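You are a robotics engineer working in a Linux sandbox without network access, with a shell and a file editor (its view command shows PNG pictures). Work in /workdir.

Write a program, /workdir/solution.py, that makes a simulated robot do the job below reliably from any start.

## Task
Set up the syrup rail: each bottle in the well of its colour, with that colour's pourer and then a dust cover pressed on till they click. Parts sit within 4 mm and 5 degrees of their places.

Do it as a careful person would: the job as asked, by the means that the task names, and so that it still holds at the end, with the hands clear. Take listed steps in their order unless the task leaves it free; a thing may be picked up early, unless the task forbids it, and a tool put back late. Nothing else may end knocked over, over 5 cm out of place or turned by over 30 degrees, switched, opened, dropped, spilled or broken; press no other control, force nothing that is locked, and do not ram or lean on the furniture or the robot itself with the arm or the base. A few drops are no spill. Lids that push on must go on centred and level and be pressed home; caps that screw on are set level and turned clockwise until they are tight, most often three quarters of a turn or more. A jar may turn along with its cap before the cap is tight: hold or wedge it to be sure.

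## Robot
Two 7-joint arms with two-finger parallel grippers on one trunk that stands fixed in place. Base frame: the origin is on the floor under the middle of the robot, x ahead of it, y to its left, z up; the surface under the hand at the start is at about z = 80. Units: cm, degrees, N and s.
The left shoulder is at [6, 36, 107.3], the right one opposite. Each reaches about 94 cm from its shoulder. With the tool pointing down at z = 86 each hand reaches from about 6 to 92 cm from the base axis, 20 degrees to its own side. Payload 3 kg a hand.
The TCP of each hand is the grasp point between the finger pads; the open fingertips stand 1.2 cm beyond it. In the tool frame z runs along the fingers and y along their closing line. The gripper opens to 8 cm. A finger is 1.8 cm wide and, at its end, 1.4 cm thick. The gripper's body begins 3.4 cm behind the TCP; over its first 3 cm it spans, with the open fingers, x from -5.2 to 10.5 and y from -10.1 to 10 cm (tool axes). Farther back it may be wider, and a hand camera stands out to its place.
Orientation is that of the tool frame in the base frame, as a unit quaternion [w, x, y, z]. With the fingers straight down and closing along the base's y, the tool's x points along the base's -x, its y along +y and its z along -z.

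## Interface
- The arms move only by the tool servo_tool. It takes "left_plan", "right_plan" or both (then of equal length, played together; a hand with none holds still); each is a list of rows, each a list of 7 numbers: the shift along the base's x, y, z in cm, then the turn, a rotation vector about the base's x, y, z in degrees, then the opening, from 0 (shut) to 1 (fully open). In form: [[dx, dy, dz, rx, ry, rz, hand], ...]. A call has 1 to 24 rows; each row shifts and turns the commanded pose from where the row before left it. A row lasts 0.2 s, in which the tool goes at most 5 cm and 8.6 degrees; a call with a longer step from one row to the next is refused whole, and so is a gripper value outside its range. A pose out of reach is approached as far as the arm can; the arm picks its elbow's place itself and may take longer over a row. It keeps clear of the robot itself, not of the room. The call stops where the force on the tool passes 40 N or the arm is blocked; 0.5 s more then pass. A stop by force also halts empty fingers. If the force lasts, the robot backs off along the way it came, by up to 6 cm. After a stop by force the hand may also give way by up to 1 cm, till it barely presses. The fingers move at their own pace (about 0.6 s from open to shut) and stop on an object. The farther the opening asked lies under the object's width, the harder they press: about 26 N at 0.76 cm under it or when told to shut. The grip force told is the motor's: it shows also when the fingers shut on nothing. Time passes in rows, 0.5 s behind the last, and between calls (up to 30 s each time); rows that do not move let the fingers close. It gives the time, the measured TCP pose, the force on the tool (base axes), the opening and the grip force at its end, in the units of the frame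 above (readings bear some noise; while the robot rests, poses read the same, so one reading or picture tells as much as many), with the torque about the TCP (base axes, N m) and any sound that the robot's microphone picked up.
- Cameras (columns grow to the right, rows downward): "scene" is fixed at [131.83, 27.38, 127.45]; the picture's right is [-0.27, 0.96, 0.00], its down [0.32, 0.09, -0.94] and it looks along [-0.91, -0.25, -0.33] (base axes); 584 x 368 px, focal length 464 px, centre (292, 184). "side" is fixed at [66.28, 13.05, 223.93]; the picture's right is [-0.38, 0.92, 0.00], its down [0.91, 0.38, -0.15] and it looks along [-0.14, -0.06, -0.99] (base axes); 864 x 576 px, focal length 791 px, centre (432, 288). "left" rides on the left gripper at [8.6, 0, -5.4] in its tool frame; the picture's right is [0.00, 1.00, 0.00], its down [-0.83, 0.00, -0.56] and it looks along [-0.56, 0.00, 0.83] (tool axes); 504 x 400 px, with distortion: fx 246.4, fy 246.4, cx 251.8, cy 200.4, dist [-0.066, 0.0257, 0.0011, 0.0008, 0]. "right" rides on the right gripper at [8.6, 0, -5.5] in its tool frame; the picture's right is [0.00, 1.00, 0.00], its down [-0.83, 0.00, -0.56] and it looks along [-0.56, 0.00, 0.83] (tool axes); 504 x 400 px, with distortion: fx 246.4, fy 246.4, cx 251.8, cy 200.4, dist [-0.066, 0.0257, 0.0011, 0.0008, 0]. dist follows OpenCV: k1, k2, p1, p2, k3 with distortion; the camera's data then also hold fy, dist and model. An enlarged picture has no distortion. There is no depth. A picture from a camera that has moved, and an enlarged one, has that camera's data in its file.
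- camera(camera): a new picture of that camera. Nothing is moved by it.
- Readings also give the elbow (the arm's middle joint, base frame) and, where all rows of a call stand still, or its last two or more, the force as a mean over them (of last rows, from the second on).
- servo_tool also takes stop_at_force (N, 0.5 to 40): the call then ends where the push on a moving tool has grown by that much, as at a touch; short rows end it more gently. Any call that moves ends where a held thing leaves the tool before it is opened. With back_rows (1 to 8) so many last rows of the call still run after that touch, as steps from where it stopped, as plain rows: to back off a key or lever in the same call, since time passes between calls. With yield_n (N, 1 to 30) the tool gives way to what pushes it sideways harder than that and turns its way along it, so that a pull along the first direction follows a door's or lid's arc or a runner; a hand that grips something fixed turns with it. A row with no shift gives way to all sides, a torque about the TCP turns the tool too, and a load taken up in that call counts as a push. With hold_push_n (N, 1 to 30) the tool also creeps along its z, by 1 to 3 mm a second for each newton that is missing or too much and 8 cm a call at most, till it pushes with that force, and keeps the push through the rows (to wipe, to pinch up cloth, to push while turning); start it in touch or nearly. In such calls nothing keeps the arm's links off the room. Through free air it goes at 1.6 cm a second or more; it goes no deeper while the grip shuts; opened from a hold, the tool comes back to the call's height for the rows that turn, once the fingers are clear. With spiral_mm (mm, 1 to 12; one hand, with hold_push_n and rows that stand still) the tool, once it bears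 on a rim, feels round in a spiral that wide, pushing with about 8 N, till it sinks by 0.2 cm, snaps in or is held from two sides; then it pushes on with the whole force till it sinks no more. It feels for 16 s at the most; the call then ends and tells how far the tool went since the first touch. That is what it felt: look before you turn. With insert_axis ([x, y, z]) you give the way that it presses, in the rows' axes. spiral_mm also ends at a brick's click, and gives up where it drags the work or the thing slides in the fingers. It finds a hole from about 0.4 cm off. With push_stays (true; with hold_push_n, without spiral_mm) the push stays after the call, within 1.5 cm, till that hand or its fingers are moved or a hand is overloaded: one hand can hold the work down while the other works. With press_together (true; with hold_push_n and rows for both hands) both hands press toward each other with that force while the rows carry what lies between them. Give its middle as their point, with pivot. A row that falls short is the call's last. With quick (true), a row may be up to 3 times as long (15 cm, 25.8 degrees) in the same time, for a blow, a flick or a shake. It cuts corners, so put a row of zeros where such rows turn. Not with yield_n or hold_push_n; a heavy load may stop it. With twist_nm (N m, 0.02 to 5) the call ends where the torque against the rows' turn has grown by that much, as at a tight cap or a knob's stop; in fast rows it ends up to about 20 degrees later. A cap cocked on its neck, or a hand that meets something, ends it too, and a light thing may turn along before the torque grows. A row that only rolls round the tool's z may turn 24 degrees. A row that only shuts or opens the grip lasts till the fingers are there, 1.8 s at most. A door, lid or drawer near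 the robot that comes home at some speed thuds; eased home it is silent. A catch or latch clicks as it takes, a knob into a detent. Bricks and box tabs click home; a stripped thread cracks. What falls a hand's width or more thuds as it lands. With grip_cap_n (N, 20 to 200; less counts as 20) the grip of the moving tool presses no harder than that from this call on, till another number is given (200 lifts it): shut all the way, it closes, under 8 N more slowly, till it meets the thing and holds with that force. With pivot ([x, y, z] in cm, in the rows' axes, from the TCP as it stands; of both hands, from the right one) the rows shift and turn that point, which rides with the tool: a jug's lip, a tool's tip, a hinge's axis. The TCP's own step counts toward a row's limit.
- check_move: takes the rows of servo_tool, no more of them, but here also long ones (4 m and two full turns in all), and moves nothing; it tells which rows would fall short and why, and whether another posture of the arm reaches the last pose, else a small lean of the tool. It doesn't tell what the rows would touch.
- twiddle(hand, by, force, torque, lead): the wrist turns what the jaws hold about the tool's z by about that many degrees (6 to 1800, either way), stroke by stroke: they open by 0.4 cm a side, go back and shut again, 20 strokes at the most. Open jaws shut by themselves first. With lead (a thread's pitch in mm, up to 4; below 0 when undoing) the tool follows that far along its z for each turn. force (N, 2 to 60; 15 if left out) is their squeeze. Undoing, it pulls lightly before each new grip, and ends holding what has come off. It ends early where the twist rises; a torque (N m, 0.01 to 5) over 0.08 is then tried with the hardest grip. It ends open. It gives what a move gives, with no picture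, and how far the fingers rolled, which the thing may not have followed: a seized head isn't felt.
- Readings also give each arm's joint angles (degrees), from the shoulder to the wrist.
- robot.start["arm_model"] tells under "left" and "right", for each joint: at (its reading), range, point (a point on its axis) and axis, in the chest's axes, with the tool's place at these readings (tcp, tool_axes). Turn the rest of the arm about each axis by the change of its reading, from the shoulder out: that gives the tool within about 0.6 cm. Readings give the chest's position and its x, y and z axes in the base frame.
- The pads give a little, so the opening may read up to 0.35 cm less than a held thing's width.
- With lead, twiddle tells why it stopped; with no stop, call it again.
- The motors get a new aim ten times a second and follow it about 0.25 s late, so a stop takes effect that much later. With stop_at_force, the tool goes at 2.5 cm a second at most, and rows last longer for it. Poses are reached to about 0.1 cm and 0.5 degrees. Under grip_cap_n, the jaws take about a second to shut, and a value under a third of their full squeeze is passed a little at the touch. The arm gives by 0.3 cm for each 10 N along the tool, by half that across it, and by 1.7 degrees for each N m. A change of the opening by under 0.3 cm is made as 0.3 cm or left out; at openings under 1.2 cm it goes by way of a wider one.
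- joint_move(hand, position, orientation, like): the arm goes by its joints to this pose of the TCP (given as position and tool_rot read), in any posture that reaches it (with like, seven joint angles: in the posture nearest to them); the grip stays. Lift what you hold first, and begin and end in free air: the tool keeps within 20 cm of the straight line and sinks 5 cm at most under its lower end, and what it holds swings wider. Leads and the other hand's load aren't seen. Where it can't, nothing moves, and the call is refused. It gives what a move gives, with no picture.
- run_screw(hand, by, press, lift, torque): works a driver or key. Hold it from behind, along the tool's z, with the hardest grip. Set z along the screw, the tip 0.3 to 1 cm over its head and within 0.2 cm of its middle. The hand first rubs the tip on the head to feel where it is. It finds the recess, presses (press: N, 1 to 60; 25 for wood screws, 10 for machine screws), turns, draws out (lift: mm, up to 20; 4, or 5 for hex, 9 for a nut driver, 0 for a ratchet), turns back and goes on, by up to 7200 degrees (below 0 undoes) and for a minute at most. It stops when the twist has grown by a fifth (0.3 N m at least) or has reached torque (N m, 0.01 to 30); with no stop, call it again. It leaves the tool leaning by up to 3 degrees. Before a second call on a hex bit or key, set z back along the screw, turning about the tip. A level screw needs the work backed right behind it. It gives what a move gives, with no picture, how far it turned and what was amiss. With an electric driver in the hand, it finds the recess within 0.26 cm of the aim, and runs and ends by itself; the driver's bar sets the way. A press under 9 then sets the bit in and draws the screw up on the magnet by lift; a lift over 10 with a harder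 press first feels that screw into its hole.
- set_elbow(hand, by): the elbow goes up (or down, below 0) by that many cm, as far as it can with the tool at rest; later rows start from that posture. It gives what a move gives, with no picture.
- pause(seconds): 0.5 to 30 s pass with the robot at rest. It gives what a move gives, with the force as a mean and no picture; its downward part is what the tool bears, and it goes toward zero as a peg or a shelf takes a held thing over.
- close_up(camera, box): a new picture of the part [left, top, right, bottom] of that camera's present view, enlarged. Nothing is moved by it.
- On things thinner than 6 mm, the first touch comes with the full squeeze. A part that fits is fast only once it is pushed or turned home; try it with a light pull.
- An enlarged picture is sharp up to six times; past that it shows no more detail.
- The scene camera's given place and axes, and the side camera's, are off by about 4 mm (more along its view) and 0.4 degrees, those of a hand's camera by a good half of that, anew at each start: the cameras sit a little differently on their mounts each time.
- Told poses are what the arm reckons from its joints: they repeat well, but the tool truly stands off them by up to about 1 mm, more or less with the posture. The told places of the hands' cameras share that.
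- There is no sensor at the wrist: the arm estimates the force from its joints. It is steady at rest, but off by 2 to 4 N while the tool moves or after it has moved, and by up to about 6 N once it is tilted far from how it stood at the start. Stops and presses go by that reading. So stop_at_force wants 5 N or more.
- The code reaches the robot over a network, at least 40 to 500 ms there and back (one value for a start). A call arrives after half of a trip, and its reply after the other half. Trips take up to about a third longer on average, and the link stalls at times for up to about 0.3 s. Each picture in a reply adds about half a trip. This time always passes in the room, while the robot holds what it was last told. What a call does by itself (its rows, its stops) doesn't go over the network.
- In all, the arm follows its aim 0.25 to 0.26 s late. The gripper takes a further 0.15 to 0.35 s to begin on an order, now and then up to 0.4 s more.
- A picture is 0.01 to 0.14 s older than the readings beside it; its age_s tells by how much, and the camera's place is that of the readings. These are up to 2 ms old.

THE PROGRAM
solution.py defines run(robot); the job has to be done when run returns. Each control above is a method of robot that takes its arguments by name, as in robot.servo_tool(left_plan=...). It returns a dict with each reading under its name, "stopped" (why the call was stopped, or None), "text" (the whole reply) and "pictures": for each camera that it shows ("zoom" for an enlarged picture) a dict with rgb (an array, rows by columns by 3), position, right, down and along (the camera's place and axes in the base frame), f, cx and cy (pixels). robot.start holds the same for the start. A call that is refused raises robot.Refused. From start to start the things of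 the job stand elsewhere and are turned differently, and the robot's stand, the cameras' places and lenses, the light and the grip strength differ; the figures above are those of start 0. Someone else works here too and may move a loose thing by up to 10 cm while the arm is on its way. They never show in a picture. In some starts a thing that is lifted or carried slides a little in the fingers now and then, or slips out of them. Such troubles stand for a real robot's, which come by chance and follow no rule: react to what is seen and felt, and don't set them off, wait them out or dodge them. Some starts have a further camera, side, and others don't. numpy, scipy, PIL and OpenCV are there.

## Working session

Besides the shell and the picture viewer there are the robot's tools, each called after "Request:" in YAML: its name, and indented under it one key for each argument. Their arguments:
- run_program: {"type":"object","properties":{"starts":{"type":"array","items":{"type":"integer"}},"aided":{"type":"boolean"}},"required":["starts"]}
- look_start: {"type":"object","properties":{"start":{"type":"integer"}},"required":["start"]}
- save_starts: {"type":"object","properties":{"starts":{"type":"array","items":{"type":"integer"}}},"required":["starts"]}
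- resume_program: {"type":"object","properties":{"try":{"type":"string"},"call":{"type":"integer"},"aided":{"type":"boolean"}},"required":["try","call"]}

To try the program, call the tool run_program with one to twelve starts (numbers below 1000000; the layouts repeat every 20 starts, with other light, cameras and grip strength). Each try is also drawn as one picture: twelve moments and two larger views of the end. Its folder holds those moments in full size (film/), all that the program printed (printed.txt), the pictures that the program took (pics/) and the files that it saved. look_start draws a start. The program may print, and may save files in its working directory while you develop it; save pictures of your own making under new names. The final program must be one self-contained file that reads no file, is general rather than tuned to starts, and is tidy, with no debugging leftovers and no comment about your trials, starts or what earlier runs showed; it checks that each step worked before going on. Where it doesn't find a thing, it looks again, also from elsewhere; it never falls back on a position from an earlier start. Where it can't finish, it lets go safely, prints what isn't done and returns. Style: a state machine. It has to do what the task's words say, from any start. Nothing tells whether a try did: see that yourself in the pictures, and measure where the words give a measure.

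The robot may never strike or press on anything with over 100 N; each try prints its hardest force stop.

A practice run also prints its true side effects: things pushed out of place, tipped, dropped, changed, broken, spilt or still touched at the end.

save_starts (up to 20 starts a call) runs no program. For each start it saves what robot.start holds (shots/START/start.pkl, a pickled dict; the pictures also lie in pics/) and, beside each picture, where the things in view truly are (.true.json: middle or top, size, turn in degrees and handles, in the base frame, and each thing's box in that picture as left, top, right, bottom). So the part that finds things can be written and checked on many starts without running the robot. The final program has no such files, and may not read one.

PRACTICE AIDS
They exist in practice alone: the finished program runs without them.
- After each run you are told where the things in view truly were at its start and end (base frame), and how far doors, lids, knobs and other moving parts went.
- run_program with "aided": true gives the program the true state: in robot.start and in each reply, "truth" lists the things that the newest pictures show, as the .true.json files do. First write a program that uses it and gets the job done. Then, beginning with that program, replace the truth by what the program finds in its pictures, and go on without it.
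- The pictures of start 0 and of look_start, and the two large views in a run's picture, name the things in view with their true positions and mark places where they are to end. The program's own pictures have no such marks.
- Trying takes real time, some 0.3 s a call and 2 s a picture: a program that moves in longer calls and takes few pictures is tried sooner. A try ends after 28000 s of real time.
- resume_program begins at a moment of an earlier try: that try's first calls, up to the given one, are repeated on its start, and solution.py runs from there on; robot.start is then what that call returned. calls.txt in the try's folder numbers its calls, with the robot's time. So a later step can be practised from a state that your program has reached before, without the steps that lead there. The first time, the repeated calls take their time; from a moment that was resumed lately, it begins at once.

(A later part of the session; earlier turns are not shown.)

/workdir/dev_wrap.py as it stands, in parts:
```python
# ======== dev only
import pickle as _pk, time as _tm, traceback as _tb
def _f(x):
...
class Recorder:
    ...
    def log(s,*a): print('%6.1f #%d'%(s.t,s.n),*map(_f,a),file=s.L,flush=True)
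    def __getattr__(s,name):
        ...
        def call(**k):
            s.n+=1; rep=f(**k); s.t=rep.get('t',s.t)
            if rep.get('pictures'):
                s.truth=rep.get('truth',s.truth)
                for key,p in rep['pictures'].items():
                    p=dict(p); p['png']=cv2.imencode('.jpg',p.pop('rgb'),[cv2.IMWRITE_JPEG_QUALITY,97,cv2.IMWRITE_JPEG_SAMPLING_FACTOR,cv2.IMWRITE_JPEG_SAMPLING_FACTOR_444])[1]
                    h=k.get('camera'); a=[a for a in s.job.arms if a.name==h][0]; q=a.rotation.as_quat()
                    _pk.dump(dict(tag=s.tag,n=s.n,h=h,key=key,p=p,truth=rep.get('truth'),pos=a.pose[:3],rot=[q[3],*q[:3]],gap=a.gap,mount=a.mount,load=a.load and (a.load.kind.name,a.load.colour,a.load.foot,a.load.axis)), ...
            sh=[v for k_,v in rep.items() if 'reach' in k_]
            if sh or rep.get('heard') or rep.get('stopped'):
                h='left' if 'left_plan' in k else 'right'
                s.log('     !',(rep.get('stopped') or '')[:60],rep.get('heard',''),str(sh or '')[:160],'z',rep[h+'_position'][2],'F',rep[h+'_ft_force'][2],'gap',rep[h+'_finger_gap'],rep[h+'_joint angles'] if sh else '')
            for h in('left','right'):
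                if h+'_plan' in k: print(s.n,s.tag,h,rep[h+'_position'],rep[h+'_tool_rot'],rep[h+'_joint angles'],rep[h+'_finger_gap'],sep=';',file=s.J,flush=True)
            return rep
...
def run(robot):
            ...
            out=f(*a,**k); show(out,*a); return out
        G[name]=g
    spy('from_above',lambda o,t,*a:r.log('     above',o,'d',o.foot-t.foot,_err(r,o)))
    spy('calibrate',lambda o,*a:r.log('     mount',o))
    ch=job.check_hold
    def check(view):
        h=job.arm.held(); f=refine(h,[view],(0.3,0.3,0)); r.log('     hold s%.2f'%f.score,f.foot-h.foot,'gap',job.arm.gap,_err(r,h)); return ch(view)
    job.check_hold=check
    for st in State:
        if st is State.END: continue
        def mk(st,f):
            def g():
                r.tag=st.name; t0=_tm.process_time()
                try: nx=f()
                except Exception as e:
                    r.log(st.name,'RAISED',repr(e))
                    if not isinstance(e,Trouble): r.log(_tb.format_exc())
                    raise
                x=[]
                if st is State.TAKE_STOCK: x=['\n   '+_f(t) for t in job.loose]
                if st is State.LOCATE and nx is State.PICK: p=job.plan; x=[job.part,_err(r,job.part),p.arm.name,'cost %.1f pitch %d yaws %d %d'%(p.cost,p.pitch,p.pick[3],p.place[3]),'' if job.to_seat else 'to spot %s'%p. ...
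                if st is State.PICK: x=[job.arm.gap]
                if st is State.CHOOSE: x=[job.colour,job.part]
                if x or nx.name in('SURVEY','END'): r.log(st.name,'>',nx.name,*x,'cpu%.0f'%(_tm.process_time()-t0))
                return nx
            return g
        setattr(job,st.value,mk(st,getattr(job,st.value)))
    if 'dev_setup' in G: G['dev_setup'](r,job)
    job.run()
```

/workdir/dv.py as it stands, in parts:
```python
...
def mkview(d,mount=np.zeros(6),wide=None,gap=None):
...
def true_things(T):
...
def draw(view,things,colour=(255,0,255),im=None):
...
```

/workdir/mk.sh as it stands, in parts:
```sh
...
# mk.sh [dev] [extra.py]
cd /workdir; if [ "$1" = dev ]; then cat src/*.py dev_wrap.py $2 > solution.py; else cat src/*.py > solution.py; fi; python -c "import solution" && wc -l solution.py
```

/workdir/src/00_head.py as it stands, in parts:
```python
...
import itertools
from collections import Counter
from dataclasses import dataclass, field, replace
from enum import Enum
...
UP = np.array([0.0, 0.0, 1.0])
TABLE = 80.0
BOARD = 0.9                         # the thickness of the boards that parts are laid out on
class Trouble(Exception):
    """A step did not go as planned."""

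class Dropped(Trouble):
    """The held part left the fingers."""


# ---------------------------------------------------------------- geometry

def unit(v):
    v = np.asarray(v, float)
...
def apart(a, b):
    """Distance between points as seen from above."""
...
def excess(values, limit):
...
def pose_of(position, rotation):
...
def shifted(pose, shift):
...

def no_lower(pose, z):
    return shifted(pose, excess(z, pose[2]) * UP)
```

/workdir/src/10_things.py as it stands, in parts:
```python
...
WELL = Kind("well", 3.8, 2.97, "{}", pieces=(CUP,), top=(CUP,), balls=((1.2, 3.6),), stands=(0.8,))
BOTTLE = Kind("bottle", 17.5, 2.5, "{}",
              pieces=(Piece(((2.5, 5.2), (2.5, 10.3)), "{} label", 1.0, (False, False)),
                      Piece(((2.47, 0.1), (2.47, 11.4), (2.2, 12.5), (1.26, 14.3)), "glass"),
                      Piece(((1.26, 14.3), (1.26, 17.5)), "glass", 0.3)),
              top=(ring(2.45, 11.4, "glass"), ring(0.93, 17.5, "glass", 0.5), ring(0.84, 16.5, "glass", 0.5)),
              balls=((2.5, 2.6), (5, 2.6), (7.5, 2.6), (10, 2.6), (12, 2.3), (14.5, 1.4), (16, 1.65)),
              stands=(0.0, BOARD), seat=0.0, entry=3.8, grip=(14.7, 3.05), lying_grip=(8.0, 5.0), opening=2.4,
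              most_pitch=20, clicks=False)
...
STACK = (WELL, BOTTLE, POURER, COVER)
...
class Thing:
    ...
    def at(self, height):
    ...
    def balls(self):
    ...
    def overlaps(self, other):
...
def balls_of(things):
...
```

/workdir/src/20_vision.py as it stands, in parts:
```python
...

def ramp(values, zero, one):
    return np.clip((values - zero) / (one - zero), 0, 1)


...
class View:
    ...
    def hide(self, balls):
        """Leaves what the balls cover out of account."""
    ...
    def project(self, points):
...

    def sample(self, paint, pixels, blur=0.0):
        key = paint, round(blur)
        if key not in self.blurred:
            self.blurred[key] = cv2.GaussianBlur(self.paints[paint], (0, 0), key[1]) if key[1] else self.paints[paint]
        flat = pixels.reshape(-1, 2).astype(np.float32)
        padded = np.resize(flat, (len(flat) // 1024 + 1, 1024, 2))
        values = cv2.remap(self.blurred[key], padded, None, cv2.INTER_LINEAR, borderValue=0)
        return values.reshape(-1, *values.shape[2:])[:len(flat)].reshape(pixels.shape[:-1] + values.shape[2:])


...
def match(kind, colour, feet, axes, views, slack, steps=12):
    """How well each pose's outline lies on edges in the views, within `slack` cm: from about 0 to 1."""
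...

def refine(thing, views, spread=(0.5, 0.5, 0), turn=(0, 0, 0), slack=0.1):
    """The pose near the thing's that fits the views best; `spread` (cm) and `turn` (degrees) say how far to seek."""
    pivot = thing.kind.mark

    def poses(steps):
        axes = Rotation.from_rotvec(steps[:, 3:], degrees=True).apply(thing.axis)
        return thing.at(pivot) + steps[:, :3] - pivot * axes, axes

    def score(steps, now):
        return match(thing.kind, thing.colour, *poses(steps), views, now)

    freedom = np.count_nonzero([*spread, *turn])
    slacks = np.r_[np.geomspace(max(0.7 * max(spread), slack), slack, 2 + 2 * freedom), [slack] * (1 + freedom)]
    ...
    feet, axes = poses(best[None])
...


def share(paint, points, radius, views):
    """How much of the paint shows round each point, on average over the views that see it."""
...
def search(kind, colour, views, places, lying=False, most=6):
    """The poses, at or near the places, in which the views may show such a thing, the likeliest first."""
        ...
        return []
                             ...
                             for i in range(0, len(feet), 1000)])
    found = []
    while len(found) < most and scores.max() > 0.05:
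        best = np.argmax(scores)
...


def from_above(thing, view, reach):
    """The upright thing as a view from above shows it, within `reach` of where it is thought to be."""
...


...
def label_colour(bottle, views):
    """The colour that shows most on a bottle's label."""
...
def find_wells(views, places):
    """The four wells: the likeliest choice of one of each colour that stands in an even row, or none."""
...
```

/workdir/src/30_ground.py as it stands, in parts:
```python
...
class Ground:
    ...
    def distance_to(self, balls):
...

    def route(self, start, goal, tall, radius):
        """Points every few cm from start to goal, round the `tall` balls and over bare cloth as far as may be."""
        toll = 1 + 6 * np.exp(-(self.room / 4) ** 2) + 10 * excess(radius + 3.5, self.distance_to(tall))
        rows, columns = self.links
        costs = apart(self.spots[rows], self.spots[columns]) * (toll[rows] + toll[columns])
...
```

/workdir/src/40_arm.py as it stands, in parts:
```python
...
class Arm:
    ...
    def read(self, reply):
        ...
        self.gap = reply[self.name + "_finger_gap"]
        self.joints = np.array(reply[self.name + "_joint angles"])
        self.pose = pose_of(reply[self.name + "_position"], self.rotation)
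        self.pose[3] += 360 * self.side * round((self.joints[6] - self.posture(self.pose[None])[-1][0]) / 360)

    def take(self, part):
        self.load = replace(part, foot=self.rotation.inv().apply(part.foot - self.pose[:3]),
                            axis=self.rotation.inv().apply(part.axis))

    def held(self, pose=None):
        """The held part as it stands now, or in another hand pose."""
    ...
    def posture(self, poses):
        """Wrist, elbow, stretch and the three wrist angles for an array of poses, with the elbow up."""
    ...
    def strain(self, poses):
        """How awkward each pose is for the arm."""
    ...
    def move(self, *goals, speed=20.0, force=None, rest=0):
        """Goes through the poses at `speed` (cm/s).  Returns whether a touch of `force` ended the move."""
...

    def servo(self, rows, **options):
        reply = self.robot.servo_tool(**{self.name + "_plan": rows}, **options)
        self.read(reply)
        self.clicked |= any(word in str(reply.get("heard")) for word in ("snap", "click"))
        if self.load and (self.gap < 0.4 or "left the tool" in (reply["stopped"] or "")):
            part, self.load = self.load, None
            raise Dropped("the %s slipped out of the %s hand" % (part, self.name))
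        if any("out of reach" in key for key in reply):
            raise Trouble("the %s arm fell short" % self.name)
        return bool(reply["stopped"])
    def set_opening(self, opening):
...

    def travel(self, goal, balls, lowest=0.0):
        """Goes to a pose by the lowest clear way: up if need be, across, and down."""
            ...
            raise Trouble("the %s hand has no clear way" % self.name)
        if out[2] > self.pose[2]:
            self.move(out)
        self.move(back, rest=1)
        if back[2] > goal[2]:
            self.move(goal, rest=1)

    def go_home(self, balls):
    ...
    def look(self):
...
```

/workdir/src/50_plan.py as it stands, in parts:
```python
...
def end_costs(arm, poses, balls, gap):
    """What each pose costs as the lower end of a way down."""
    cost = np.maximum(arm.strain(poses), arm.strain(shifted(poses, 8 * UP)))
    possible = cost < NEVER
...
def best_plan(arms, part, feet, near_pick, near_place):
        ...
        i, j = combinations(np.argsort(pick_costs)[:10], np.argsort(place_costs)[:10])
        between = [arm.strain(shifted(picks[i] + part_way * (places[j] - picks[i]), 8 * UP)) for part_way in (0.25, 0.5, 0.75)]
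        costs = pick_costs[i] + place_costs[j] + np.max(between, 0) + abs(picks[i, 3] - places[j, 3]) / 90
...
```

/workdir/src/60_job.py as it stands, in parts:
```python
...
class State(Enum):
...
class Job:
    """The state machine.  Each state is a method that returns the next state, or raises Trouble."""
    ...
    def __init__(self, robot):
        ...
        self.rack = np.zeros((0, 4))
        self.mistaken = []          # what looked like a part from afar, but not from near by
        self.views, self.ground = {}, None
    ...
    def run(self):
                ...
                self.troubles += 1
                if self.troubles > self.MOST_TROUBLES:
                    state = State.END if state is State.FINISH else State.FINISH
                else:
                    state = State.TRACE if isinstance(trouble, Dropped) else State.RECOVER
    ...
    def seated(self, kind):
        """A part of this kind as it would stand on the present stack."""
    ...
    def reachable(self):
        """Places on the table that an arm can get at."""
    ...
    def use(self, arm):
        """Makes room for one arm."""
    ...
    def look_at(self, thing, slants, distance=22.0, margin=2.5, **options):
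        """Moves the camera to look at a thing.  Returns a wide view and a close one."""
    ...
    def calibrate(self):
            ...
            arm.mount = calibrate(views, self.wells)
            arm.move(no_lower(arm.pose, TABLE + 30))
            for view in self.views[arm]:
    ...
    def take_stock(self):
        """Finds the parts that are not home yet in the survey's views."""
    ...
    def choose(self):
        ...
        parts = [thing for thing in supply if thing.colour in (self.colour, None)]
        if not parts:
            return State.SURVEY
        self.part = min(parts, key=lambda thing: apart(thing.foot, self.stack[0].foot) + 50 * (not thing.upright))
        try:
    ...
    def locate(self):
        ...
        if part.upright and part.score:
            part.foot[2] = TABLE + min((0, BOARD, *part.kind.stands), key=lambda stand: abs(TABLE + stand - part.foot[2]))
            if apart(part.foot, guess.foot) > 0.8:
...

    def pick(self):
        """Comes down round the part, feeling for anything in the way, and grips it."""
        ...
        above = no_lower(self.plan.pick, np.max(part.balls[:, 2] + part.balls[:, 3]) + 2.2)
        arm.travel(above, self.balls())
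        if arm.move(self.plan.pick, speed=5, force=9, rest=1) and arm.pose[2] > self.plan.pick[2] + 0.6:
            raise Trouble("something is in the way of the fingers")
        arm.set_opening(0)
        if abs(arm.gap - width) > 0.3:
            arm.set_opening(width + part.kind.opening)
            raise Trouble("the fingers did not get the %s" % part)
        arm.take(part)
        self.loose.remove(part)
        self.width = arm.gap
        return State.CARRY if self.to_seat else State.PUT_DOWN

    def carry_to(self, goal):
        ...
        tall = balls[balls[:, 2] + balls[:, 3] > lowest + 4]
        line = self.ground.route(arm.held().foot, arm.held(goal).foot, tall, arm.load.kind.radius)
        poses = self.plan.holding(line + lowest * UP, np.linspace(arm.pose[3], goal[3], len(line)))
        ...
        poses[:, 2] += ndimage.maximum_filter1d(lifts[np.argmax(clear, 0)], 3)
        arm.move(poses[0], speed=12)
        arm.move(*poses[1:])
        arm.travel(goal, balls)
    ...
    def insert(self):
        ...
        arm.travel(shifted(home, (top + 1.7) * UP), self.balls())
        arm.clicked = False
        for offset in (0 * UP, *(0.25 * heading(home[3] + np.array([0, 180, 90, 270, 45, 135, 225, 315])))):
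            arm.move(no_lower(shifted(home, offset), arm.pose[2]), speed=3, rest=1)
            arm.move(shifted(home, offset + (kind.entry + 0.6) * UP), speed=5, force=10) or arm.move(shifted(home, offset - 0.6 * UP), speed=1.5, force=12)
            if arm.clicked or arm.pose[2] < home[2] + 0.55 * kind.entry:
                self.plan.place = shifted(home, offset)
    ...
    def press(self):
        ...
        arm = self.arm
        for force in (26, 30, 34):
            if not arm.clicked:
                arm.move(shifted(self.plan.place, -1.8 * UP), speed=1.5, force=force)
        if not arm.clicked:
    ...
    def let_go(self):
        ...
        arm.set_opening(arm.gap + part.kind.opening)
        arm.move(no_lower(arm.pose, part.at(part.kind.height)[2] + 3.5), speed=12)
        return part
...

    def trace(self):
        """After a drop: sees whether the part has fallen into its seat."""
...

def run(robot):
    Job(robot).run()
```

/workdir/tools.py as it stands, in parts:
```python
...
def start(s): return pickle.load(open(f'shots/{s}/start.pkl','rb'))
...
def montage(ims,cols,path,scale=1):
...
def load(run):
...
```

View /workdir/m.png

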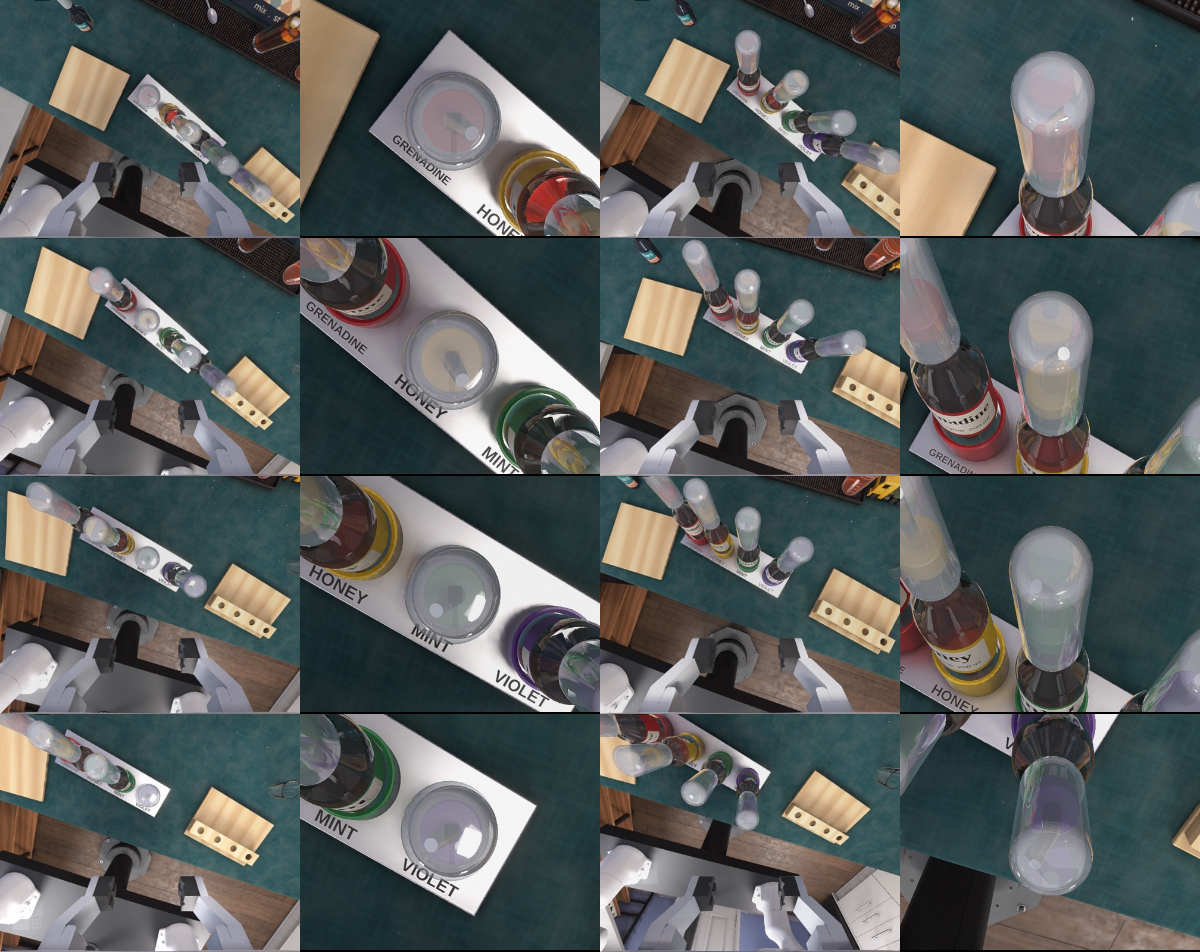

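```bash
cd /workdir && cp -r src src_v1 && python - <<'E'
import re
def sub(f,a,b,n=1):
    s=open('src/'+f).read(); assert s.count(a)>=1,(f,a); open('src/'+f,'w').write(s.replace(a,b) if n==0 else s.replace(a,b,n))
sub('00_head.py','from collections import Counter\n','from collections import Counter, deque\nfrom contextlib import suppress\n')
sub('00_head.py','''class Dropped(Trouble):
    """The held part left the fingers."""
''','''class Dropped(Trouble):
    """The held part left the fingers."""


class FellShort(Trouble):
    """A pose was out of the arm's reach."""
''')
sub('10_things.py','grip=(14.7, 3.05)','grip=(14.55, 3.05)')
sub('30_ground.py','''    def route(self, start, goal, tall, radius):
        """Points every few cm from start to goal, round the `tall` balls and over bare cloth as far as may be."""
        toll = 1 + 6 * np.exp(-(self.room / 4) ** 2) + 10 * excess(radius + 3.5, self.distance_to(tall))
''','''    def route(self, start, goal, tall, radius, shoulder):
        """Points every few cm from start to goal: round the `tall` balls, within easy reach, and over bare cloth."""
        reach = apart(self.spots, shoulder)
        toll = (1 + 6 * np.exp(-(self.room / 4) ** 2) + 10 * excess(radius + 3.5, self.distance_to(tall))
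                + excess(reach, 68) ** 2 + excess(38, reach))
''')
sub('40_arm.py','''        self.joints = np.array(reply[self.name + "_joint angles"])
        self.pose = pose_of(reply[self.name + "_position"], self.rotation)
        self.pose[3] += 360 * self.side * round((self.joints[6] - self.posture(self.pose[None])[-1][0]) / 360)
''','''        self.elbow = np.array(reply[self.name + "_elbow"])
        self.pose = pose_of(reply[self.name + "_position"], self.rotation)
        roll = reply[self.name + "_joint angles"][6]
        self.pose[3] += 360 * self.side * round((roll - self.posture(self.pose[None])[-1][0]) / 360)
''')
sub('40_arm.py','''    def servo(self, rows, **options):
        reply = self.robot.servo_tool(**{self.name + "_plan": rows}, **options)
        self.read(reply)
''','''    def servo(self, rows, **options):
        return self.heed(self.robot.servo_tool(**{self.name + "_plan": rows}, **options))

    def heed(self, reply):
        """Takes in the reply to a move.  Returns whether the move was stopped."""
        self.read(reply)
''')
sub('40_arm.py','raise Trouble("the %s arm fell short" % self.name)','raise FellShort("the %s arm fell short" % self.name)')
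sub('40_arm.py','''        if out[2] > self.pose[2]:
            self.move(out)
        self.move(back, rest=1)
        if back[2] > goal[2]:
            self.move(goal, rest=1)
''','''        self.rise(z)
        self.move(back, rest=1)
        self.raise_elbow()
        if back[2] > goal[2]:
            self.move(goal, rest=1)
''')
sub('40_arm.py','''    def travel(self, goal''','''    def rise(self, z, speed=20.0):
        """Goes straight up to a height, or as near to it as the arm can."""
        if z > self.pose[2] + 0.1:
            with suppress(FellShort):
                self.move(at_level(self.pose, z), speed=speed)

    def raise_elbow(self):
        """Brings the arm back into the posture that the costs assume."""
        sag = self.posture(self.pose[None])[1][0, 2] - self.elbow[2]
        if sag > 2.5:
            self.heed(self.robot.set_elbow(hand=self.name, by=float(sag)))

    def travel(self, goal'''.replace('at_level','no_lower'))
sub('50_plan.py','arm.strain(shifted(poses, 8 * UP))','arm.strain(shifted(poses, 10 * UP))')
sub('50_plan.py','(places[j] - picks[i]), 8 * UP))','(places[j] - picks[i]), 10 * UP))')

J='60_job.py'
sub(J,"self.mistaken = []          # what","self.mistaken = deque(maxlen=3)  # what")
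sub(J,'''                if self.troubles > self.MOST_TROUBLES:
                    state = State.END if state is State.FINISH else State.FINISH
''','''                if self.troubles > self.MOST_TROUBLES:
                    state = State.FINISH
''')
sub(J,'arm.move(no_lower(arm.pose, TABLE + 30))','arm.rise(TABLE + 30)')
sub(J,'''        if not parts:
            return State.SURVEY''','''        if not parts:
            self.mistaken.clear()
            return State.SURVEY''')
sub(J,'min((0, BOARD, *part.kind.stands), key','min(part.kind.stands, key')
sub(J,'''        arm.travel(above, self.balls())
        if arm.move(self.plan.pick''','''        arm.travel(above, self.balls())
        self.check_place(part, arm.look())
        if arm.move(self.plan.pick''')
sub(J,'''    def pick(self):''','''    def check_place(self, part, view):
        """Raises Trouble if the part is no longer where it was seen."""
        fit = refine(part, [view], (0.3, 0.3, 0))
        if fit.score < 0.1 or apart(fit.foot, part.foot) > 1.0:
            raise Trouble("the %s has been moved" % part)

    def pick(self):''')
sub(J,'if abs(arm.gap - width) > 0.3:','if abs(arm.gap - width) > 0.4:')
sub(J,'''        return State.CARRY if self.to_seat else State.PUT_DOWN''','''        if apart(part.foot, self.stack[-1].foot) < 1:
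            return State.PRESS
        return State.CARRY if self.to_seat else State.PUT_DOWN''')
sub(J,'tall, arm.load.kind.radius)','tall, arm.load.kind.radius, arm.shoulder)')
sub(J,'''        arm.move(poses[0], speed=12)
        arm.move(*poses[1:])''','''        arm.rise(poses[0, 2], 12)
        arm.move(*poses[1:])''')
sub(J,'''            arm.move(shifted(home, offset + (kind.entry + 0.6) * UP), speed=5, force=10) or arm.move(shifted(home, offset - 0.6 * UP), speed=1.5, force=12)
''','''            if not arm.move(shifted(home, offset + (kind.entry + 0.6) * UP), speed=5, force=10):
                arm.move(shifted(home, offset - 0.6 * UP), speed=1.5, force=12)
''')
sub(J,'''        for force in (26, 30, 34):
            if not arm.clicked:
                arm.move(shifted(self.plan.place, -1.8 * UP), speed=1.5, force=force)''','''        for force, depth in ((26, 1.8), (30, 2.5), (34, 3.2)):
            if not arm.clicked:
                arm.move(shifted(self.plan.place, -depth * UP), speed=1.5, force=force)''')
sub(J,'arm.move(no_lower(arm.pose, part.at(part.kind.height)[2] + 3.5), speed=12)','arm.rise(part.at(part.kind.height)[2] + 3.5, 12)')
sub(J,'''        arm.clicked = False
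        for offset''','''        for offset''')
sub(J,'''        arm.take(part)
''','''        arm.take(part)
''')
sub('40_arm.py','''    def take(self, part):
''','''    def take(self, part):
        self.clicked = False
''')
s=open('src/'+J).read()
i=s.index('    def trace(self):'); j=s.index('def run(robot):')
s=s[:i]+'''    def seat_score(self, part):
        """How well the part shows in its seat, in the better of two views at a slant."""
        score = 0.0
        for shun in (None, self.arm):
            view = self.look_at(part, (-25, 25), 26, shun=shun and self.arm.pose[3])[1]
            fit = refine(part, [view], (0.2, 0.2, 0.3))
            score = max(score, fit.score * (apart(fit.foot, part.foot) < 0.8))
            if score > 0.45:
                break
        return score

    def trace(self):
        """After a drop: sees whether the part has fallen into its seat, and else looks for it on the table."""
        arm, part = self.arm, self.seated(self.part.kind)
        arm.set_opening(arm.gap + 4)
        arm.rise(max(arm.pose[2] + 6, TABLE + 28), 10)
        self.mistaken.clear()
        if not self.to_seat or self.seat_score(part) < 0.45:
            return State.SURVEY
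        if arm.clicked or not part.kind.clicks:
            self.stack.append(part)
            return State.CHOOSE
        self.part, self.plan.pick = part, self.plan.place
        self.loose.append(part)
        return State.PICK

    def recover(self):
        """Backs away upwards, and frees the hand if it holds something."""
        arm = self.arm
        if arm.load:
            arm.rise(arm.pose[2] + 3, 8)
            return State.PUT_DOWN
        arm.rise(TABLE + 28)
        return State.CHOOSE if len(self.calibrated) == len(self.arms) and self.ground else State.SURVEY

    # ---- the states: the end

    def inspect(self):
        """Looks whether each cover is still on."""
        for stack in self.stacks.values():
            if len(stack) == len(STACK):
                self.use(min(self.arms, key=lambda arm: apart(arm.shoulder, stack[0].foot) - 8 * (arm is self.arm)))
                if self.seat_score(stack[-1]) < 0.3:
                    stack.pop()
                    return State.SURVEY
        return State.FINISH

    def finish(self):
        """Sets down whatever is still held, and takes the hands away."""
        if self.arm.load:
            with suppress(Trouble, self.robot.Refused):
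                self.arm.move(shifted(self.arm.pose, (TABLE - 1 - self.arm.held().foot[2]) * UP), speed=3, force=7)
            with suppress(Trouble, self.robot.Refused):
                self.let_go()
        for arm in self.arms:
            with suppress(Trouble, self.robot.Refused):
                arm.go_home(self.balls())
        return State.END


'''+s[j:]
open('src/'+J,'w').write(s)

# dev wrap
s=open('dev_wrap.py').read()
s=s.replace('''    for st in State:
        if st is State.END''','''    cp=job.check_place
    def checkp(part,view):
        f=refine(part,[view],(0.3,0.3,0)); r.log('     hover s%.2f'%f.score,f.foot-part.foot); return cp(part,view)
    job.check_place=checkp
    ss=job.seat_score
    def seat(part):
        v=ss(part); r.log('     seat',str(part),'%.2f'%v); return v
    job.seat_score=seat
    for st in State:
        if st is State.END''')
s=s.replace('''            for h in('left','right'):
                if h+'_plan' in k:''','''            if name=='set_elbow':
                a=[a for a in s.job.arms if a.name==k['hand']][0]; h=a.name
                print(s.n,'ELBOW',h,'by %.1f got %.1f moved %.2f'%(k['by'],rep[h+'_elbow'][2]-a.elbow[2],np.linalg.norm(rep[h+'_position']-a.pose[:3])),rep[h+'_joint angles'],s.t,sep=';',file=s.J,flush=True)
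            for h in('left','right'):
                if h+'_plan' in k:''')
s=s.replace("h='left' if 'left_plan' in k else 'right'","h=k.get('hand') or ('left' if 'left_plan' in k else 'right')")
s=s.replace("if st is State.PICK: x=[job.arm.gap]","if st is State.PICK: x=[job.arm.gap,'z',job.arm.pose[2]]")
s=s.replace("    job.run()","    G['print']=lambda *a,**k: _pr(*a,**k) if 'file' in k else r.log('PRINT',*a)\n    job.run()").replace("import pickle as _pk","_pr=print\nimport pickle as _pk")
open('dev_wrap.py','w').write(s)
E
./mk.sh dev && python t8.py 0 20 2>&1 | sed 's/([^)]*)//g'
```

```text
1319 solution.py
0  l0:0 l0:0 l0:0 l0:0 r15:8 l0:1 r0:0 r0:0 l0:3 r10:1 r0:0 r0:0 1s
1  l5:1 l0:0 l0:0 l0:0 l15:7 l0:1 r0:1 r0:0 l0:2 r10:2 r5:0 r0:0 1s
2  l0:0 l0:0 l0:0 l0:0 l20:6 l0:2 r5:0 r0:0 r20:3 r10:2 r0:0 r0:0 1s
3  l0:0 l0:0 l0:0 l0:0 l15:7 l0:1 r0:1 r5:0 l10:1 r15:2 r0:0 r0:0 1s
4  l10:2 l5:1 l0:0 l0:0 l10:7 l0:2 r15:3 r0:1 l15:4 l20:4 r15:3 r0:1 1s
5  l10:1 l0:0 l0:0 l0:0 r15:7 l15:2 r5:1 r0:0 r25:3 r10:3 r10:1 r5:0 1s
6  l10:1 l0:0 l0:0 l0:0 l25:8 l0:2 r0:1 r0:0 l15:6 r15:2 r0:1 r0:0 1s
7  l0:0 l0:0 l0:0 l0:0 l15:7 l0:1 r0:1 r5:0 l15:3 r10:2 r0:0 r0:0 1s
8  l0:0 l0:0 l0:0 l0:0 r15:7 l0:2 r0:0 r0:0 l15:4 r10:1 r0:0 r0:0 2s
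9  l0:0 l0:0 l0:0 l0:0 r25:10 l10:2 r0:1 r0:0 r25:4 r15:2 r0:0 r0:0 1s
10  l0:0 l0:0 l0:0 l0:0 r20:7 l5:3 r0:1 r0:0 r10:5 r10:1 r0:0 r0:0 1s
11  l5:0 l0:0 l0:0 l0:0 l10:6 l0:1 r10:3 r0:0 l5:4 r20:3 r10:2 r0:0 1s
12  l0:0 l0:0 l0:0 l0:0 r25:11 l10:2 r0:1 r0:0 l15:1 r15:2 r0:0 r0:0 1s
13  l5:1 l0:0 l0:0 l0:0 l20:10 l10:2 r15:3 r0:0 l20:3 r25:4 r15:2 r0:0 1s
14  l10:1 l0:0 l0:0 l0:0 r15:7 l0:2 r0:0 r5:0 l0:4 r10:2 r5:0 r0:0 1s
15  l15:3 l5:1 l0:0 l0:0 l10:6 l0:1 r20:4 r10:3 l0:2 l20:3 r20:4 r15:3 1s
16  l5:0 l0:0 l0:0 l0:0 r10:6 r10:2 r0:1 r0:0 r20:2 r15:2 r0:0 r0:0 1s
17  l0:0 l0:0 l0:0 l0:0 l15:7 l0:1 r15:3 r0:0 l15:2 r25:4 r15:1 r0:0 1s
18  l0:0 l0:0 l0:0 l0:0 r10:5 r5:2 r5:0 r0:0 r15:2 r0:1 r0:0 r0:0 1s
19  l15:2 l0:0 l0:0 l0:0 l20:7 l0:1 r10:3 r5:2 l15:2 r20:3 r15:2 r10:2 1s
```

Request:
run_program:
  starts: [0,4,11,15,17,13]
  aided: true

```text
start 0: the simulator could not run this start; take another

start 4: the simulator could not run this start; take another

start 11: the simulator could not run this start; take another

start 15: the simulator could not run this start; take another

start 17: the simulator could not run this start; take another

start 13: the simulator could not run this start; take another
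```

```bash
cd /workdir && ls runs | tail -8 && ls runs/014* 2>/dev/null | head -20; free -m; df -h . | tail -1; du -sh runs; python -c "import solution; print('ok')"; ps aux --sort=-%mem | head -5 | cut -c1-160
```

```text
013_start0
013_start9
014_start0
014_start11
014_start13
014_start15
014_start17
014_start4
runs/014_start0:
data.pkl
joints.txt
log.txt
pics
printed.txt
solution.py

runs/014_start11:
data.pkl
joints.txt
log.txt
pics
printed.txt
solution.py

runs/014_start13:
data.pkl
joints.txt
log.txt
               total        used        free      shared  buff/cache   available
Mem:            3984         276        3803          13          57        3707
Swap:              0           0           0
/dev/vda        252G  2.4G   79G   3% /
896M	runs
ok
USER       PID %CPU %MEM    VSZ   RSS TTY      STAT START   TIME COMMAND
root         1  0.2  0.3  65136 13168 ?        S<Ll 00:38   1:09 /process_api --firecracker-init --addr 0.0.0.0:2024 --max-ws-buffer-size 32768 --block-local-co
agent     5137  0.0  0.1   7112  4232 ?        R    09:02   0:00 ps aux --sort=-%mem
agent      452  0.0  0.0   6688  3836 ?        Ss   00:38   0:00 bash /dev/fd/3
```

```bash
cd /workdir && for r in runs/014_*; do echo == $r $(wc -l < $r/log.txt) $(stat -c %y $r/log.txt | cut -c12-19); tail -2 $r/log.txt | cut -c1-170; tail -3 $r/printed.txt | cut -c1-200; done; stat -c %y solution.py
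```

```text
== runs/014_start0 2 08:00:04
  51.2 #30      mount [-0.06, 0.19, -0.25, -0.15, 0.02, -0.0]
  73.4 #42      mount [-0.24, -0.07, -0.31, 0.12, 0.04, -0.01]
== runs/014_start11 2 07:59:49
  48.7 #30      mount [-0.2, -0.1, 0.7, -0.34, -0.23, -0.17]
  69.7 #42      mount [-0.02, -0.08, -0.42, -0.06, -0.1, -0.06]
== runs/014_start13 2 07:59:59
  45.4 #30      mount [0.01, 0.02, 0.01, -0.16, -0.11, -0.07]
  64.8 #42      mount [0.02, 0.08, 0.11, 0.05, 0.12, 0.08]
== runs/014_start15 2 07:59:54
  58.1 #32      mount [-0.25, -0.0, -0.1, 0.14, -0.04, -0.07]
  81.6 #44      mount [0.09, -0.01, -0.06, 0.1, -0.08, -0.04]
== runs/014_start17 2 07:59:55
  54.4 #31      mount [-0.08, -0.16, -0.06, -0.14, -0.23, -0.13]
  79.7 #44      mount [0.1, -0.42, 0.47, 0.05, -0.13, -0.06]
== runs/014_start4 2 07:59:48
  47.8 #31      mount [-0.02, 0.04, 0.15, 0.21, -0.03, -0.04]
  68.2 #43      mount [0.24, -0.21, -0.1, 0.26, 0.23, 0.15]
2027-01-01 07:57:15.383334082 +0000
```

```bash
cd /workdir && dmesg 2>/dev/null | tail -5; cat > t9.py <<'E'
from dv import *
import resource,cProfile,pstats
class R: pass
def job_of(run):
    s=int(run.split('start')[1]); r=R(); r.start=start(s%20); J=Job(r); D=load(run)
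    J.views={a:[mkview(d) for d in D if d['tag']=='SURVEY' and d['h']==a.name][:4] for a in J.arms}
    return J,D
if __name__=='__main__':
    J,D=job_of(sys.argv[1]); print('rss',resource.getrusage(0).ru_maxrss//1024)
    t=time.process_time(); W=find_wells(sum(J.views.values(),[]),J.reachable()); J.stacks={w.colour:[w] for w in W}
    print('wells',time.process_time()-t,'rss',resource.getrusage(0).ru_maxrss//1024)
    p=cProfile.Profile(); p.enable(); J.take_stock(); p.disable()
    print('rss',resource.getrusage(0).ru_maxrss//1024, 'blur keys',[len(v.blurred) for v in sum(J.views.values(),[])], len(J.reachable()))
    pstats.Stats(p).sort_stats('cumtime').print_stats(16)
E
python t9.py 014_start0 | cut -c1-140 | grep -v '^$'
```

```text
rss 219
wells 2.8834332380000003 rss 345
rss 741 blur keys [78, 93, 87, 90, 78, 73, 68, 71] 21073
         14184638 function calls (14183750 primitive calls) in 75.267 seconds
   Ordered by: cumulative time
   List reduced from 274 to 16 due to restriction <16>
   ncalls  tottime  percall  cumtime  percall filename:lineno(function)
        1    0.001    0.001   75.267   75.267 src/60_job.py:156(take_stock)
       18    0.025    0.001   75.210    4.178 src/20_vision.py:161(search)
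     1819    5.747    0.003   72.009    0.040 src/20_vision.py:96(match)
      144    0.005    0.000   48.513    0.337 src/20_vision.py:132(refine)
      144    0.094    0.001   48.478    0.337 src/20_vision.py:120(climb)
     1656    0.013    0.000   48.298    0.029 src/20_vision.py:140(score)
    37304   20.180    0.001   24.987    0.001 src/20_vision.py:76(outline)
    37736   12.887    0.000   16.813    0.000 src/20_vision.py:53(project)
   547886   13.181    0.000   13.181    0.000 {method 'reduce' of 'numpy.ufunc' objects}
   149928    0.755    0.000   11.078    0.000 src/20_vision.py:66(sample)
   111912    1.074    0.000    9.936    0.000 src/20_vision.py:106(<genexpr>)
   149928    6.002    0.000    6.002    0.000 {remap}
    74736    1.318    0.000    5.528    0.000 src/00_head.py:39(unit)
```

```bash
cd /workdir && cat > ed.py <<'E'
def sub(f,a,b,n=1):
    import glob
    f=glob.glob('/workdir/src/%s*'%f)[0] if f[0].isdigit() else '/workdir/'+f
    s=open(f).read(); assert s.count(a)>=1,(f,a); open(f,'w').write(s.replace(a,b) if n==0 else s.replace(a,b,n))
def between(f,a,b,new):
    import glob
    f=glob.glob('/workdir/src/%s*'%f)[0]
    s=open(f).read(); i=s.index(a); j=s.index(b,i) if b else len(s); open(f,'w').write(s[:i]+new+s[j:])
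E
cat > t10.py <<'E'
from t9 import *
for run in sys.argv[1:]:
    s=int(run.split('start')[1]); r=R(); r.start=start(s%20); J=Job(r); D=load(run)
    tags=['survey'] if run.startswith('012') else ['SURVEY']
    S=[d for d in D if d['tag'] in tags and d['key']==d['h']][:8]
    J.views={a:[mkview(d) for d in S if d['h']==a.name] for a in J.arms}
    T={}
    for d in S:
        for t in d['truth'] or []: T[t['name'],tuple(np.round(t['centre']))]=t
    T=[t for t in true_things(T.values()) if t.kind is not WELL]
    t0=time.process_time(); W=find_wells(sum(J.views.values(),[]),J.reachable()); J.stacks={w.colour:[w] for w in W}; J.take_stock()
    out=[]
    for t in T:
        c=[x for x in J.loose if x.kind is t.kind and x.colour==t.colour]
        x=min(c,key=lambda x:apart(x.at(x.kind.height/2),t.c),default=None)
        e=99 if x is None else apart(x.at(x.kind.height/2),t.c)
        out.append('%s%s%.2f%s'%(t.kind.name[0],'_' if t.t['tilt']>30 else '',x.score if x else 0,'' if e<1 and x.upright==(t.t['tilt']<30) else '!%.0f'%e))
    print(run,len(S),len(W),' '.join(sorted(out)),'%.0fs'%(time.process_time()-t0),resource.getrusage(0).ru_maxrss//1024,flush=True)
E
python - <<'E'
from ed import *
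sub('20','''        key = paint, round(blur)
''','''        key = paint, BLURS[np.argmin(abs(BLURS - blur))]
''')
sub('20','''def ramp(values''','''BLURS = np.array([0, 1, 2, 3, 4, 6, 9, 13, 19])


def ramp(values''')
sub('20','''    def sample(self''','''    def shows(self, point):
        """Whether a point is in the picture or close beside it."""
        return np.all(abs(self.project(point) - self.centre) < 1.15 * self.centre)

    def sample(self''')
sub('20','''def refine(thing, views, spread=(0.5, 0.5, 0), turn=(0, 0, 0), slack=0.1):''','''def refine(thing, views, spread=(0.5, 0.5, 0), turn=(0, 0, 0), slack=0.1, detail=12):''')
sub('20','''        return match(thing.kind, thing.colour, *poses(steps), views, now)''','''        return match(thing.kind, thing.colour, *poses(steps), views, now, detail)''')
between('20','    found = []\n    while len(found) < most','def from_above','''    found, least = [], max(0.05, 0.3 * scores.max())
    while len(found) < most and scores.max() > least:
        best = np.argmax(scores)
        scores[(apart(marks, marks[best]) < (1.5 + lying) * kind.radius) & (axes @ axes[best] > 0)] = 0
        showing = [view for view in views if view.shows(marks[best])]
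        found.append(refine(Thing(kind, colour, feet[best], axes[best]), showing, (slack, slack, 0), (0, 0, 10 * lying), 0.25, 5))
    for view in views:
        view.blurred.clear()
    return sorted(found, key=lambda thing: -thing.score)


''')
E
(python t10.py 014_start0 014_start11 014_start15 012_start21 012_start22 012_start23 > o1.txt &  python t10.py 014_start4 014_start13 014_start17 012_start25 012_start26 012_start27 > o2.txt; wait); cat o1.txt o2.txt
```

```text
014_start0 8 4 b0.24!46 b0.38 b0.40 b0.44 c0.65 c0.66 c0.71 c0.72 p0.42 p0.49 p0.52 p0.52 37s 326
014_start11 8 4 b0.38 b0.43 b0.47 b0.51 c0.57 c0.58 c0.59 c0.61 p0.42 p0.42 p0.43 p0.43 40s 338
014_start15 8 4 b0.00!99 b0.40 b0.50 b0.54 c0.65 c0.66 c0.69 c0.77 p0.45 p0.47 p0.49 p0.56 41s 338
012_start21 6 4 b0.32!4 b0.44!47 b0.47 b_0.61 c_0.77 c_0.91 c_0.93 c_0.93 p0.38 p0.42 p0.45 p_0.56 24s 338
012_start22 6 4 b0.20!51 b0.29!5 b_0.50 b_0.59 c0.70 c0.73 c0.76 c0.79 p0.50 p0.58 p_0.61 p_0.64 24s 338
012_start23 6 4 b0.21!51 b0.22!6 b0.53 b_0.59 c_0.80 c_0.83 c_0.94 c_0.96 p0.37 p0.53 p0.54 p_0.60 24s 338
014_start4 8 4 b0.39 b0.39 b0.47 b0.52 c0.68 c0.69 c0.72 c0.74 p0.51 p0.51 p0.52 p0.58 41s 321
014_start13 8 4 b0.23!41 b0.39 b0.47 b0.53 c0.74 c0.77 c0.78 c0.84 p0.48 p0.48 p0.52 p0.56 39s 344
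014_start17 8 4 b0.22!41 b0.34 b0.39 b0.47 c0.73 c0.76 c0.77 c0.79 p0.47 p0.48 p0.50 p0.55 41s 344
012_start25 6 4 b0.28!5 b0.43!46 b0.50 b_0.48 c_0.88 c_0.92 c_0.95 c_0.99 p0.42 p0.43 p_0.53 p_0.58 24s 344
012_start26 6 4 b0.23!31 b0.33!48 b0.49 b_0.50 c0.79 c_0.79 c_0.97 c_0.99 p0.40 p0.48 p_0.00!99 p_0.55 23s 344
012_start27 6 4 b0.33!6 b0.48 b0.51!47 b_0.60 c0.81 c0.97 c_0.79 c_0.92 p0.45 p0.56 p0.61 p_0.64 24s 344
```

```bash
cd /workdir && cat > t11.py <<'E'
from t9 import *
run=sys.argv[1]; J,D=job_of(run); V=sum(J.views.values(),[]); S=[d for d in D if d['tag']=='SURVEY'][:8]
T={}
for d in S:
    for t in d['truth'] or []: T[t['name'],tuple(np.round(t['centre']))]=t
T=[t for t in true_things(T.values()) if t.kind is BOTTLE]
for t in T:
    F=search(BOTTLE,t.colour,V,J.reachable(),False,7)
    tr=refine(t,V,(.3,.3,0),slack=.25)
    print(t,t.foot.round(1),'true score %.2f'%tr.score,label_colour(t,V),[ '%.2f'%match(BOTTLE,t.colour,t.foot[None],UP[None],[v],.25)[0] for v in V[:4]],'|',['%s %.2f %s'%(f.foot[:2].round(0),f.score,label_colour(f,V)[0]) for f in F[:4]])
montage([draw(v,T) for v in V[:4]],2,'m.png')
E
python t11.py 014_start15; python t11.py 014_start0
```

```text
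red bottle [58.6 33.4 80.8] true score 0.47 red ['0.46', '0.49', '0.51', '0.53'] | ['[59. 33.] 0.50 r', '[50. 46.] 0.27 r', '[67. 18.] 0.26 r', '[65. 14.] 0.25 r']
yellow bottle [50.4 43.1 80.8] true score 0.43 yellow ['0.43', '0.51', '0.52', '0.49'] | ['[50. 43.] 0.40 y', '[66.  8.] 0.29 y', '[67.  8.] 0.29 y', '[67. 19.] 0.26 r']
green bottle [59.4 42.3 80.8] true score 0.42 green ['0.49', '0.52', '0.39', '0.45'] | ['[59. 42.] 0.38 g', '[69. -1.] 0.27 g', '[69. -1.] 0.27 g', '[71.  3.] 0.25 g']
purple bottle [49.7 34.1 80.8] true score 0.52 purple ['0.60', '0.53', '0.50', '0.62'] | ['[50. 34.] 0.54 p', '[89. 33.] 0.35 p', '[70. -8.] 0.29 p', '[ 48. -26.] 0.25 p']
red bottle [59.6 32.9 80.8] true score 0.42 red ['0.53', '0.35', '0.34', '0.40'] | ['[59. 33.] 0.40 r', '[50. 41.] 0.31 y', '[62.  9.] 0.27 y', '[62. 29.] 0.27 r']
yellow bottle [49.9 41.1 80.8] true score 0.40 yellow ['0.33', '0.43', '0.42', '0.38'] | ['[49. 42.] 0.38 y', '[62.  9.] 0.30 y', '[62.  9.] 0.30 y', '[62.  2.] 0.28 g']
green bottle [58.9 41.8 80.8] true score 0.42 green ['0.44', '0.48', '0.11', '0.32'] | ['[59. 42.] 0.38 g', '[61. -7.] 0.30 p', '[62.  2.] 0.27 g', '[62.  1.] 0.27 g']
purple bottle [50.6 32.2 80.8] true score 0.47 purple ['0.54', '0.48', '0.44', '0.50'] | ['[50. 32.] 0.44 p', '[50. 32.] 0.44 p', '[88. 33.] 0.37 p', '[ 61. -10.] 0.27 p']
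```

```bash
cd /workdir && cat > t12.py <<'E'
from t9 import *
for run in sys.argv[1:]:
    J,D=job_of(run); V=sum(J.views.values(),[])
    W=find_wells(V,J.reachable()); J.stacks={w.colour:[w] for w in W}
    s0=search; F=[]
    def spy(*a):
        o=s0(*a); F.extend(o); return o
    import dv; dv.search=spy
    J.take_stock(); dv.search=s0
    for f in sorted(F,key=lambda f:-f.score):
        if f.kind is BOTTLE and f.score>.33: print(f,f.foot.round(1),f.axis.round(1),'%.2f'%f.score,label_colour(f,V),f in J.loose,[str(o) for o in J.loose if o is not f and f.overlaps(o)])
E
python t12.py 014_start0 | head -30
```

```text
purple bottle [50.2 32.4 80. ] [0. 0. 1.] 0.44 purple True []
purple bottle [50.2 32.4 80. ] [0. 0. 1.] 0.44 purple False ['purple bottle']
red bottle [59.2 33.1 80. ] [0. 0. 1.] 0.40 red True []
yellow bottle [49.3 41.6 80. ] [0. 0. 1.] 0.38 yellow True []
purple bottle [88.1 33.5 80.9] [0. 0. 1.] 0.37 purple False []
```

```bash
cd /workdir && cat > t13.py <<'E'
from t9 import *
for run in sys.argv[1:]:
    J,D=job_of(run); V=sum(J.views.values(),[]); S=[d for d in D if d['tag']=='SURVEY'][:8]
    T={}
    for d in S:
        for t in d['truth'] or []: T[t['name'],tuple(np.round(t['centre']))]=t
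    T=true_things(T.values()); W=[t for t in T if t.kind is WELL]
    for v in V: v.hide(balls_of(W))
    places=J.reachable(); places=places[cdist(places[:,:2],[w.foot[:2] for w in W]).min(1)>4]
    out=[]
    for t in T:
        if t.kind is not BOTTLE: continue
        kind=BOTTLE; paint=t.colour
        marks=np.concatenate([places+(TABLE+st+kind.mark)*UP for st in kind.stands])
        blobs=share(paint,marks,kind.radius,V)-share(paint,marks,3*kind.radius,V)
        near=apart(marks,t.foot)<0.7; o=np.argsort(-blobs); rank=np.nonzero(near[o])[0][0]
        m=marks[o[:min(np.count_nonzero(blobs>0.02),1500)]]
        txt='%s blob %.3f r%d n%d'%(t.colour[0],blobs[near].max(),rank,len(m))
        for slack in(.875,.5):
            sc=match(kind,t.colour,m-kind.mark*UP,np.tile(UP,(len(m),1)),V,slack,3); nr=apart(m,t.foot)<1.2
            txt+=' %.2f/%.2f'%(sc[nr].max(initial=0),sc[apart(m,t.foot)>4].max(initial=0))
        out.append(txt)
    print(run,' | '.join(out))
E
python t13.py 014_start0 014_start15 014_start13 014_start17 014_start4 014_start11; python t11.py 014_start13 >/dev/null
```

```text
014_start0 r blob 0.054 r303 n847 0.50/0.36 0.47/0.35 | y blob 0.037 r174 n375 0.41/0.36 0.39/0.30 | g blob 0.000 r1254 n133 0.00/0.29 0.00/0.25 | p blob 0.042 r181 n403 0.48/0.46 0.47/0.41
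014_start15 r blob 0.038 r197 n498 0.51/0.35 0.49/0.33 | y blob -0.000 r29097 n232 0.00/0.37 0.00/0.29 | g blob 0.000 r620 n134 0.00/0.29 0.00/0.25 | p blob 0.014 r335 n234 0.00/0.36 0.00/0.31
014_start13 r blob 0.062 r177 n626 0.51/0.38 0.50/0.36 | y blob 0.035 r176 n360 0.42/0.31 0.41/0.25 | g blob 0.003 r424 n131 0.00/0.29 0.00/0.26 | p blob 0.062 r19 n375 0.55/0.36 0.55/0.30
014_start17 r blob 0.065 r177 n785 0.51/0.38 0.48/0.34 | y blob 0.043 r227 n589 0.51/0.48 0.45/0.40 | g blob -0.000 r28678 n133 0.00/0.31 0.00/0.27 | p blob 0.069 r9 n352 0.53/0.36 0.50/0.29
014_start4 r blob 0.063 r183 n830 0.53/0.38 0.52/0.34 | y blob 0.038 r153 n452 0.49/0.40 0.46/0.31 | g blob 0.032 r125 n219 0.31/0.35 0.33/0.31 | p blob 0.062 r69 n414 0.52/0.41 0.53/0.35
014_start11 r blob 0.059 r199 n769 0.51/0.39 0.50/0.37 | y blob -0.000 r19160 n173 0.00/0.32 0.00/0.28 | g blob 0.007 r424 n207 0.29/0.34 0.28/0.28 | p blob 0.055 r120 n378 0.48/0.42 0.48/0.35
```

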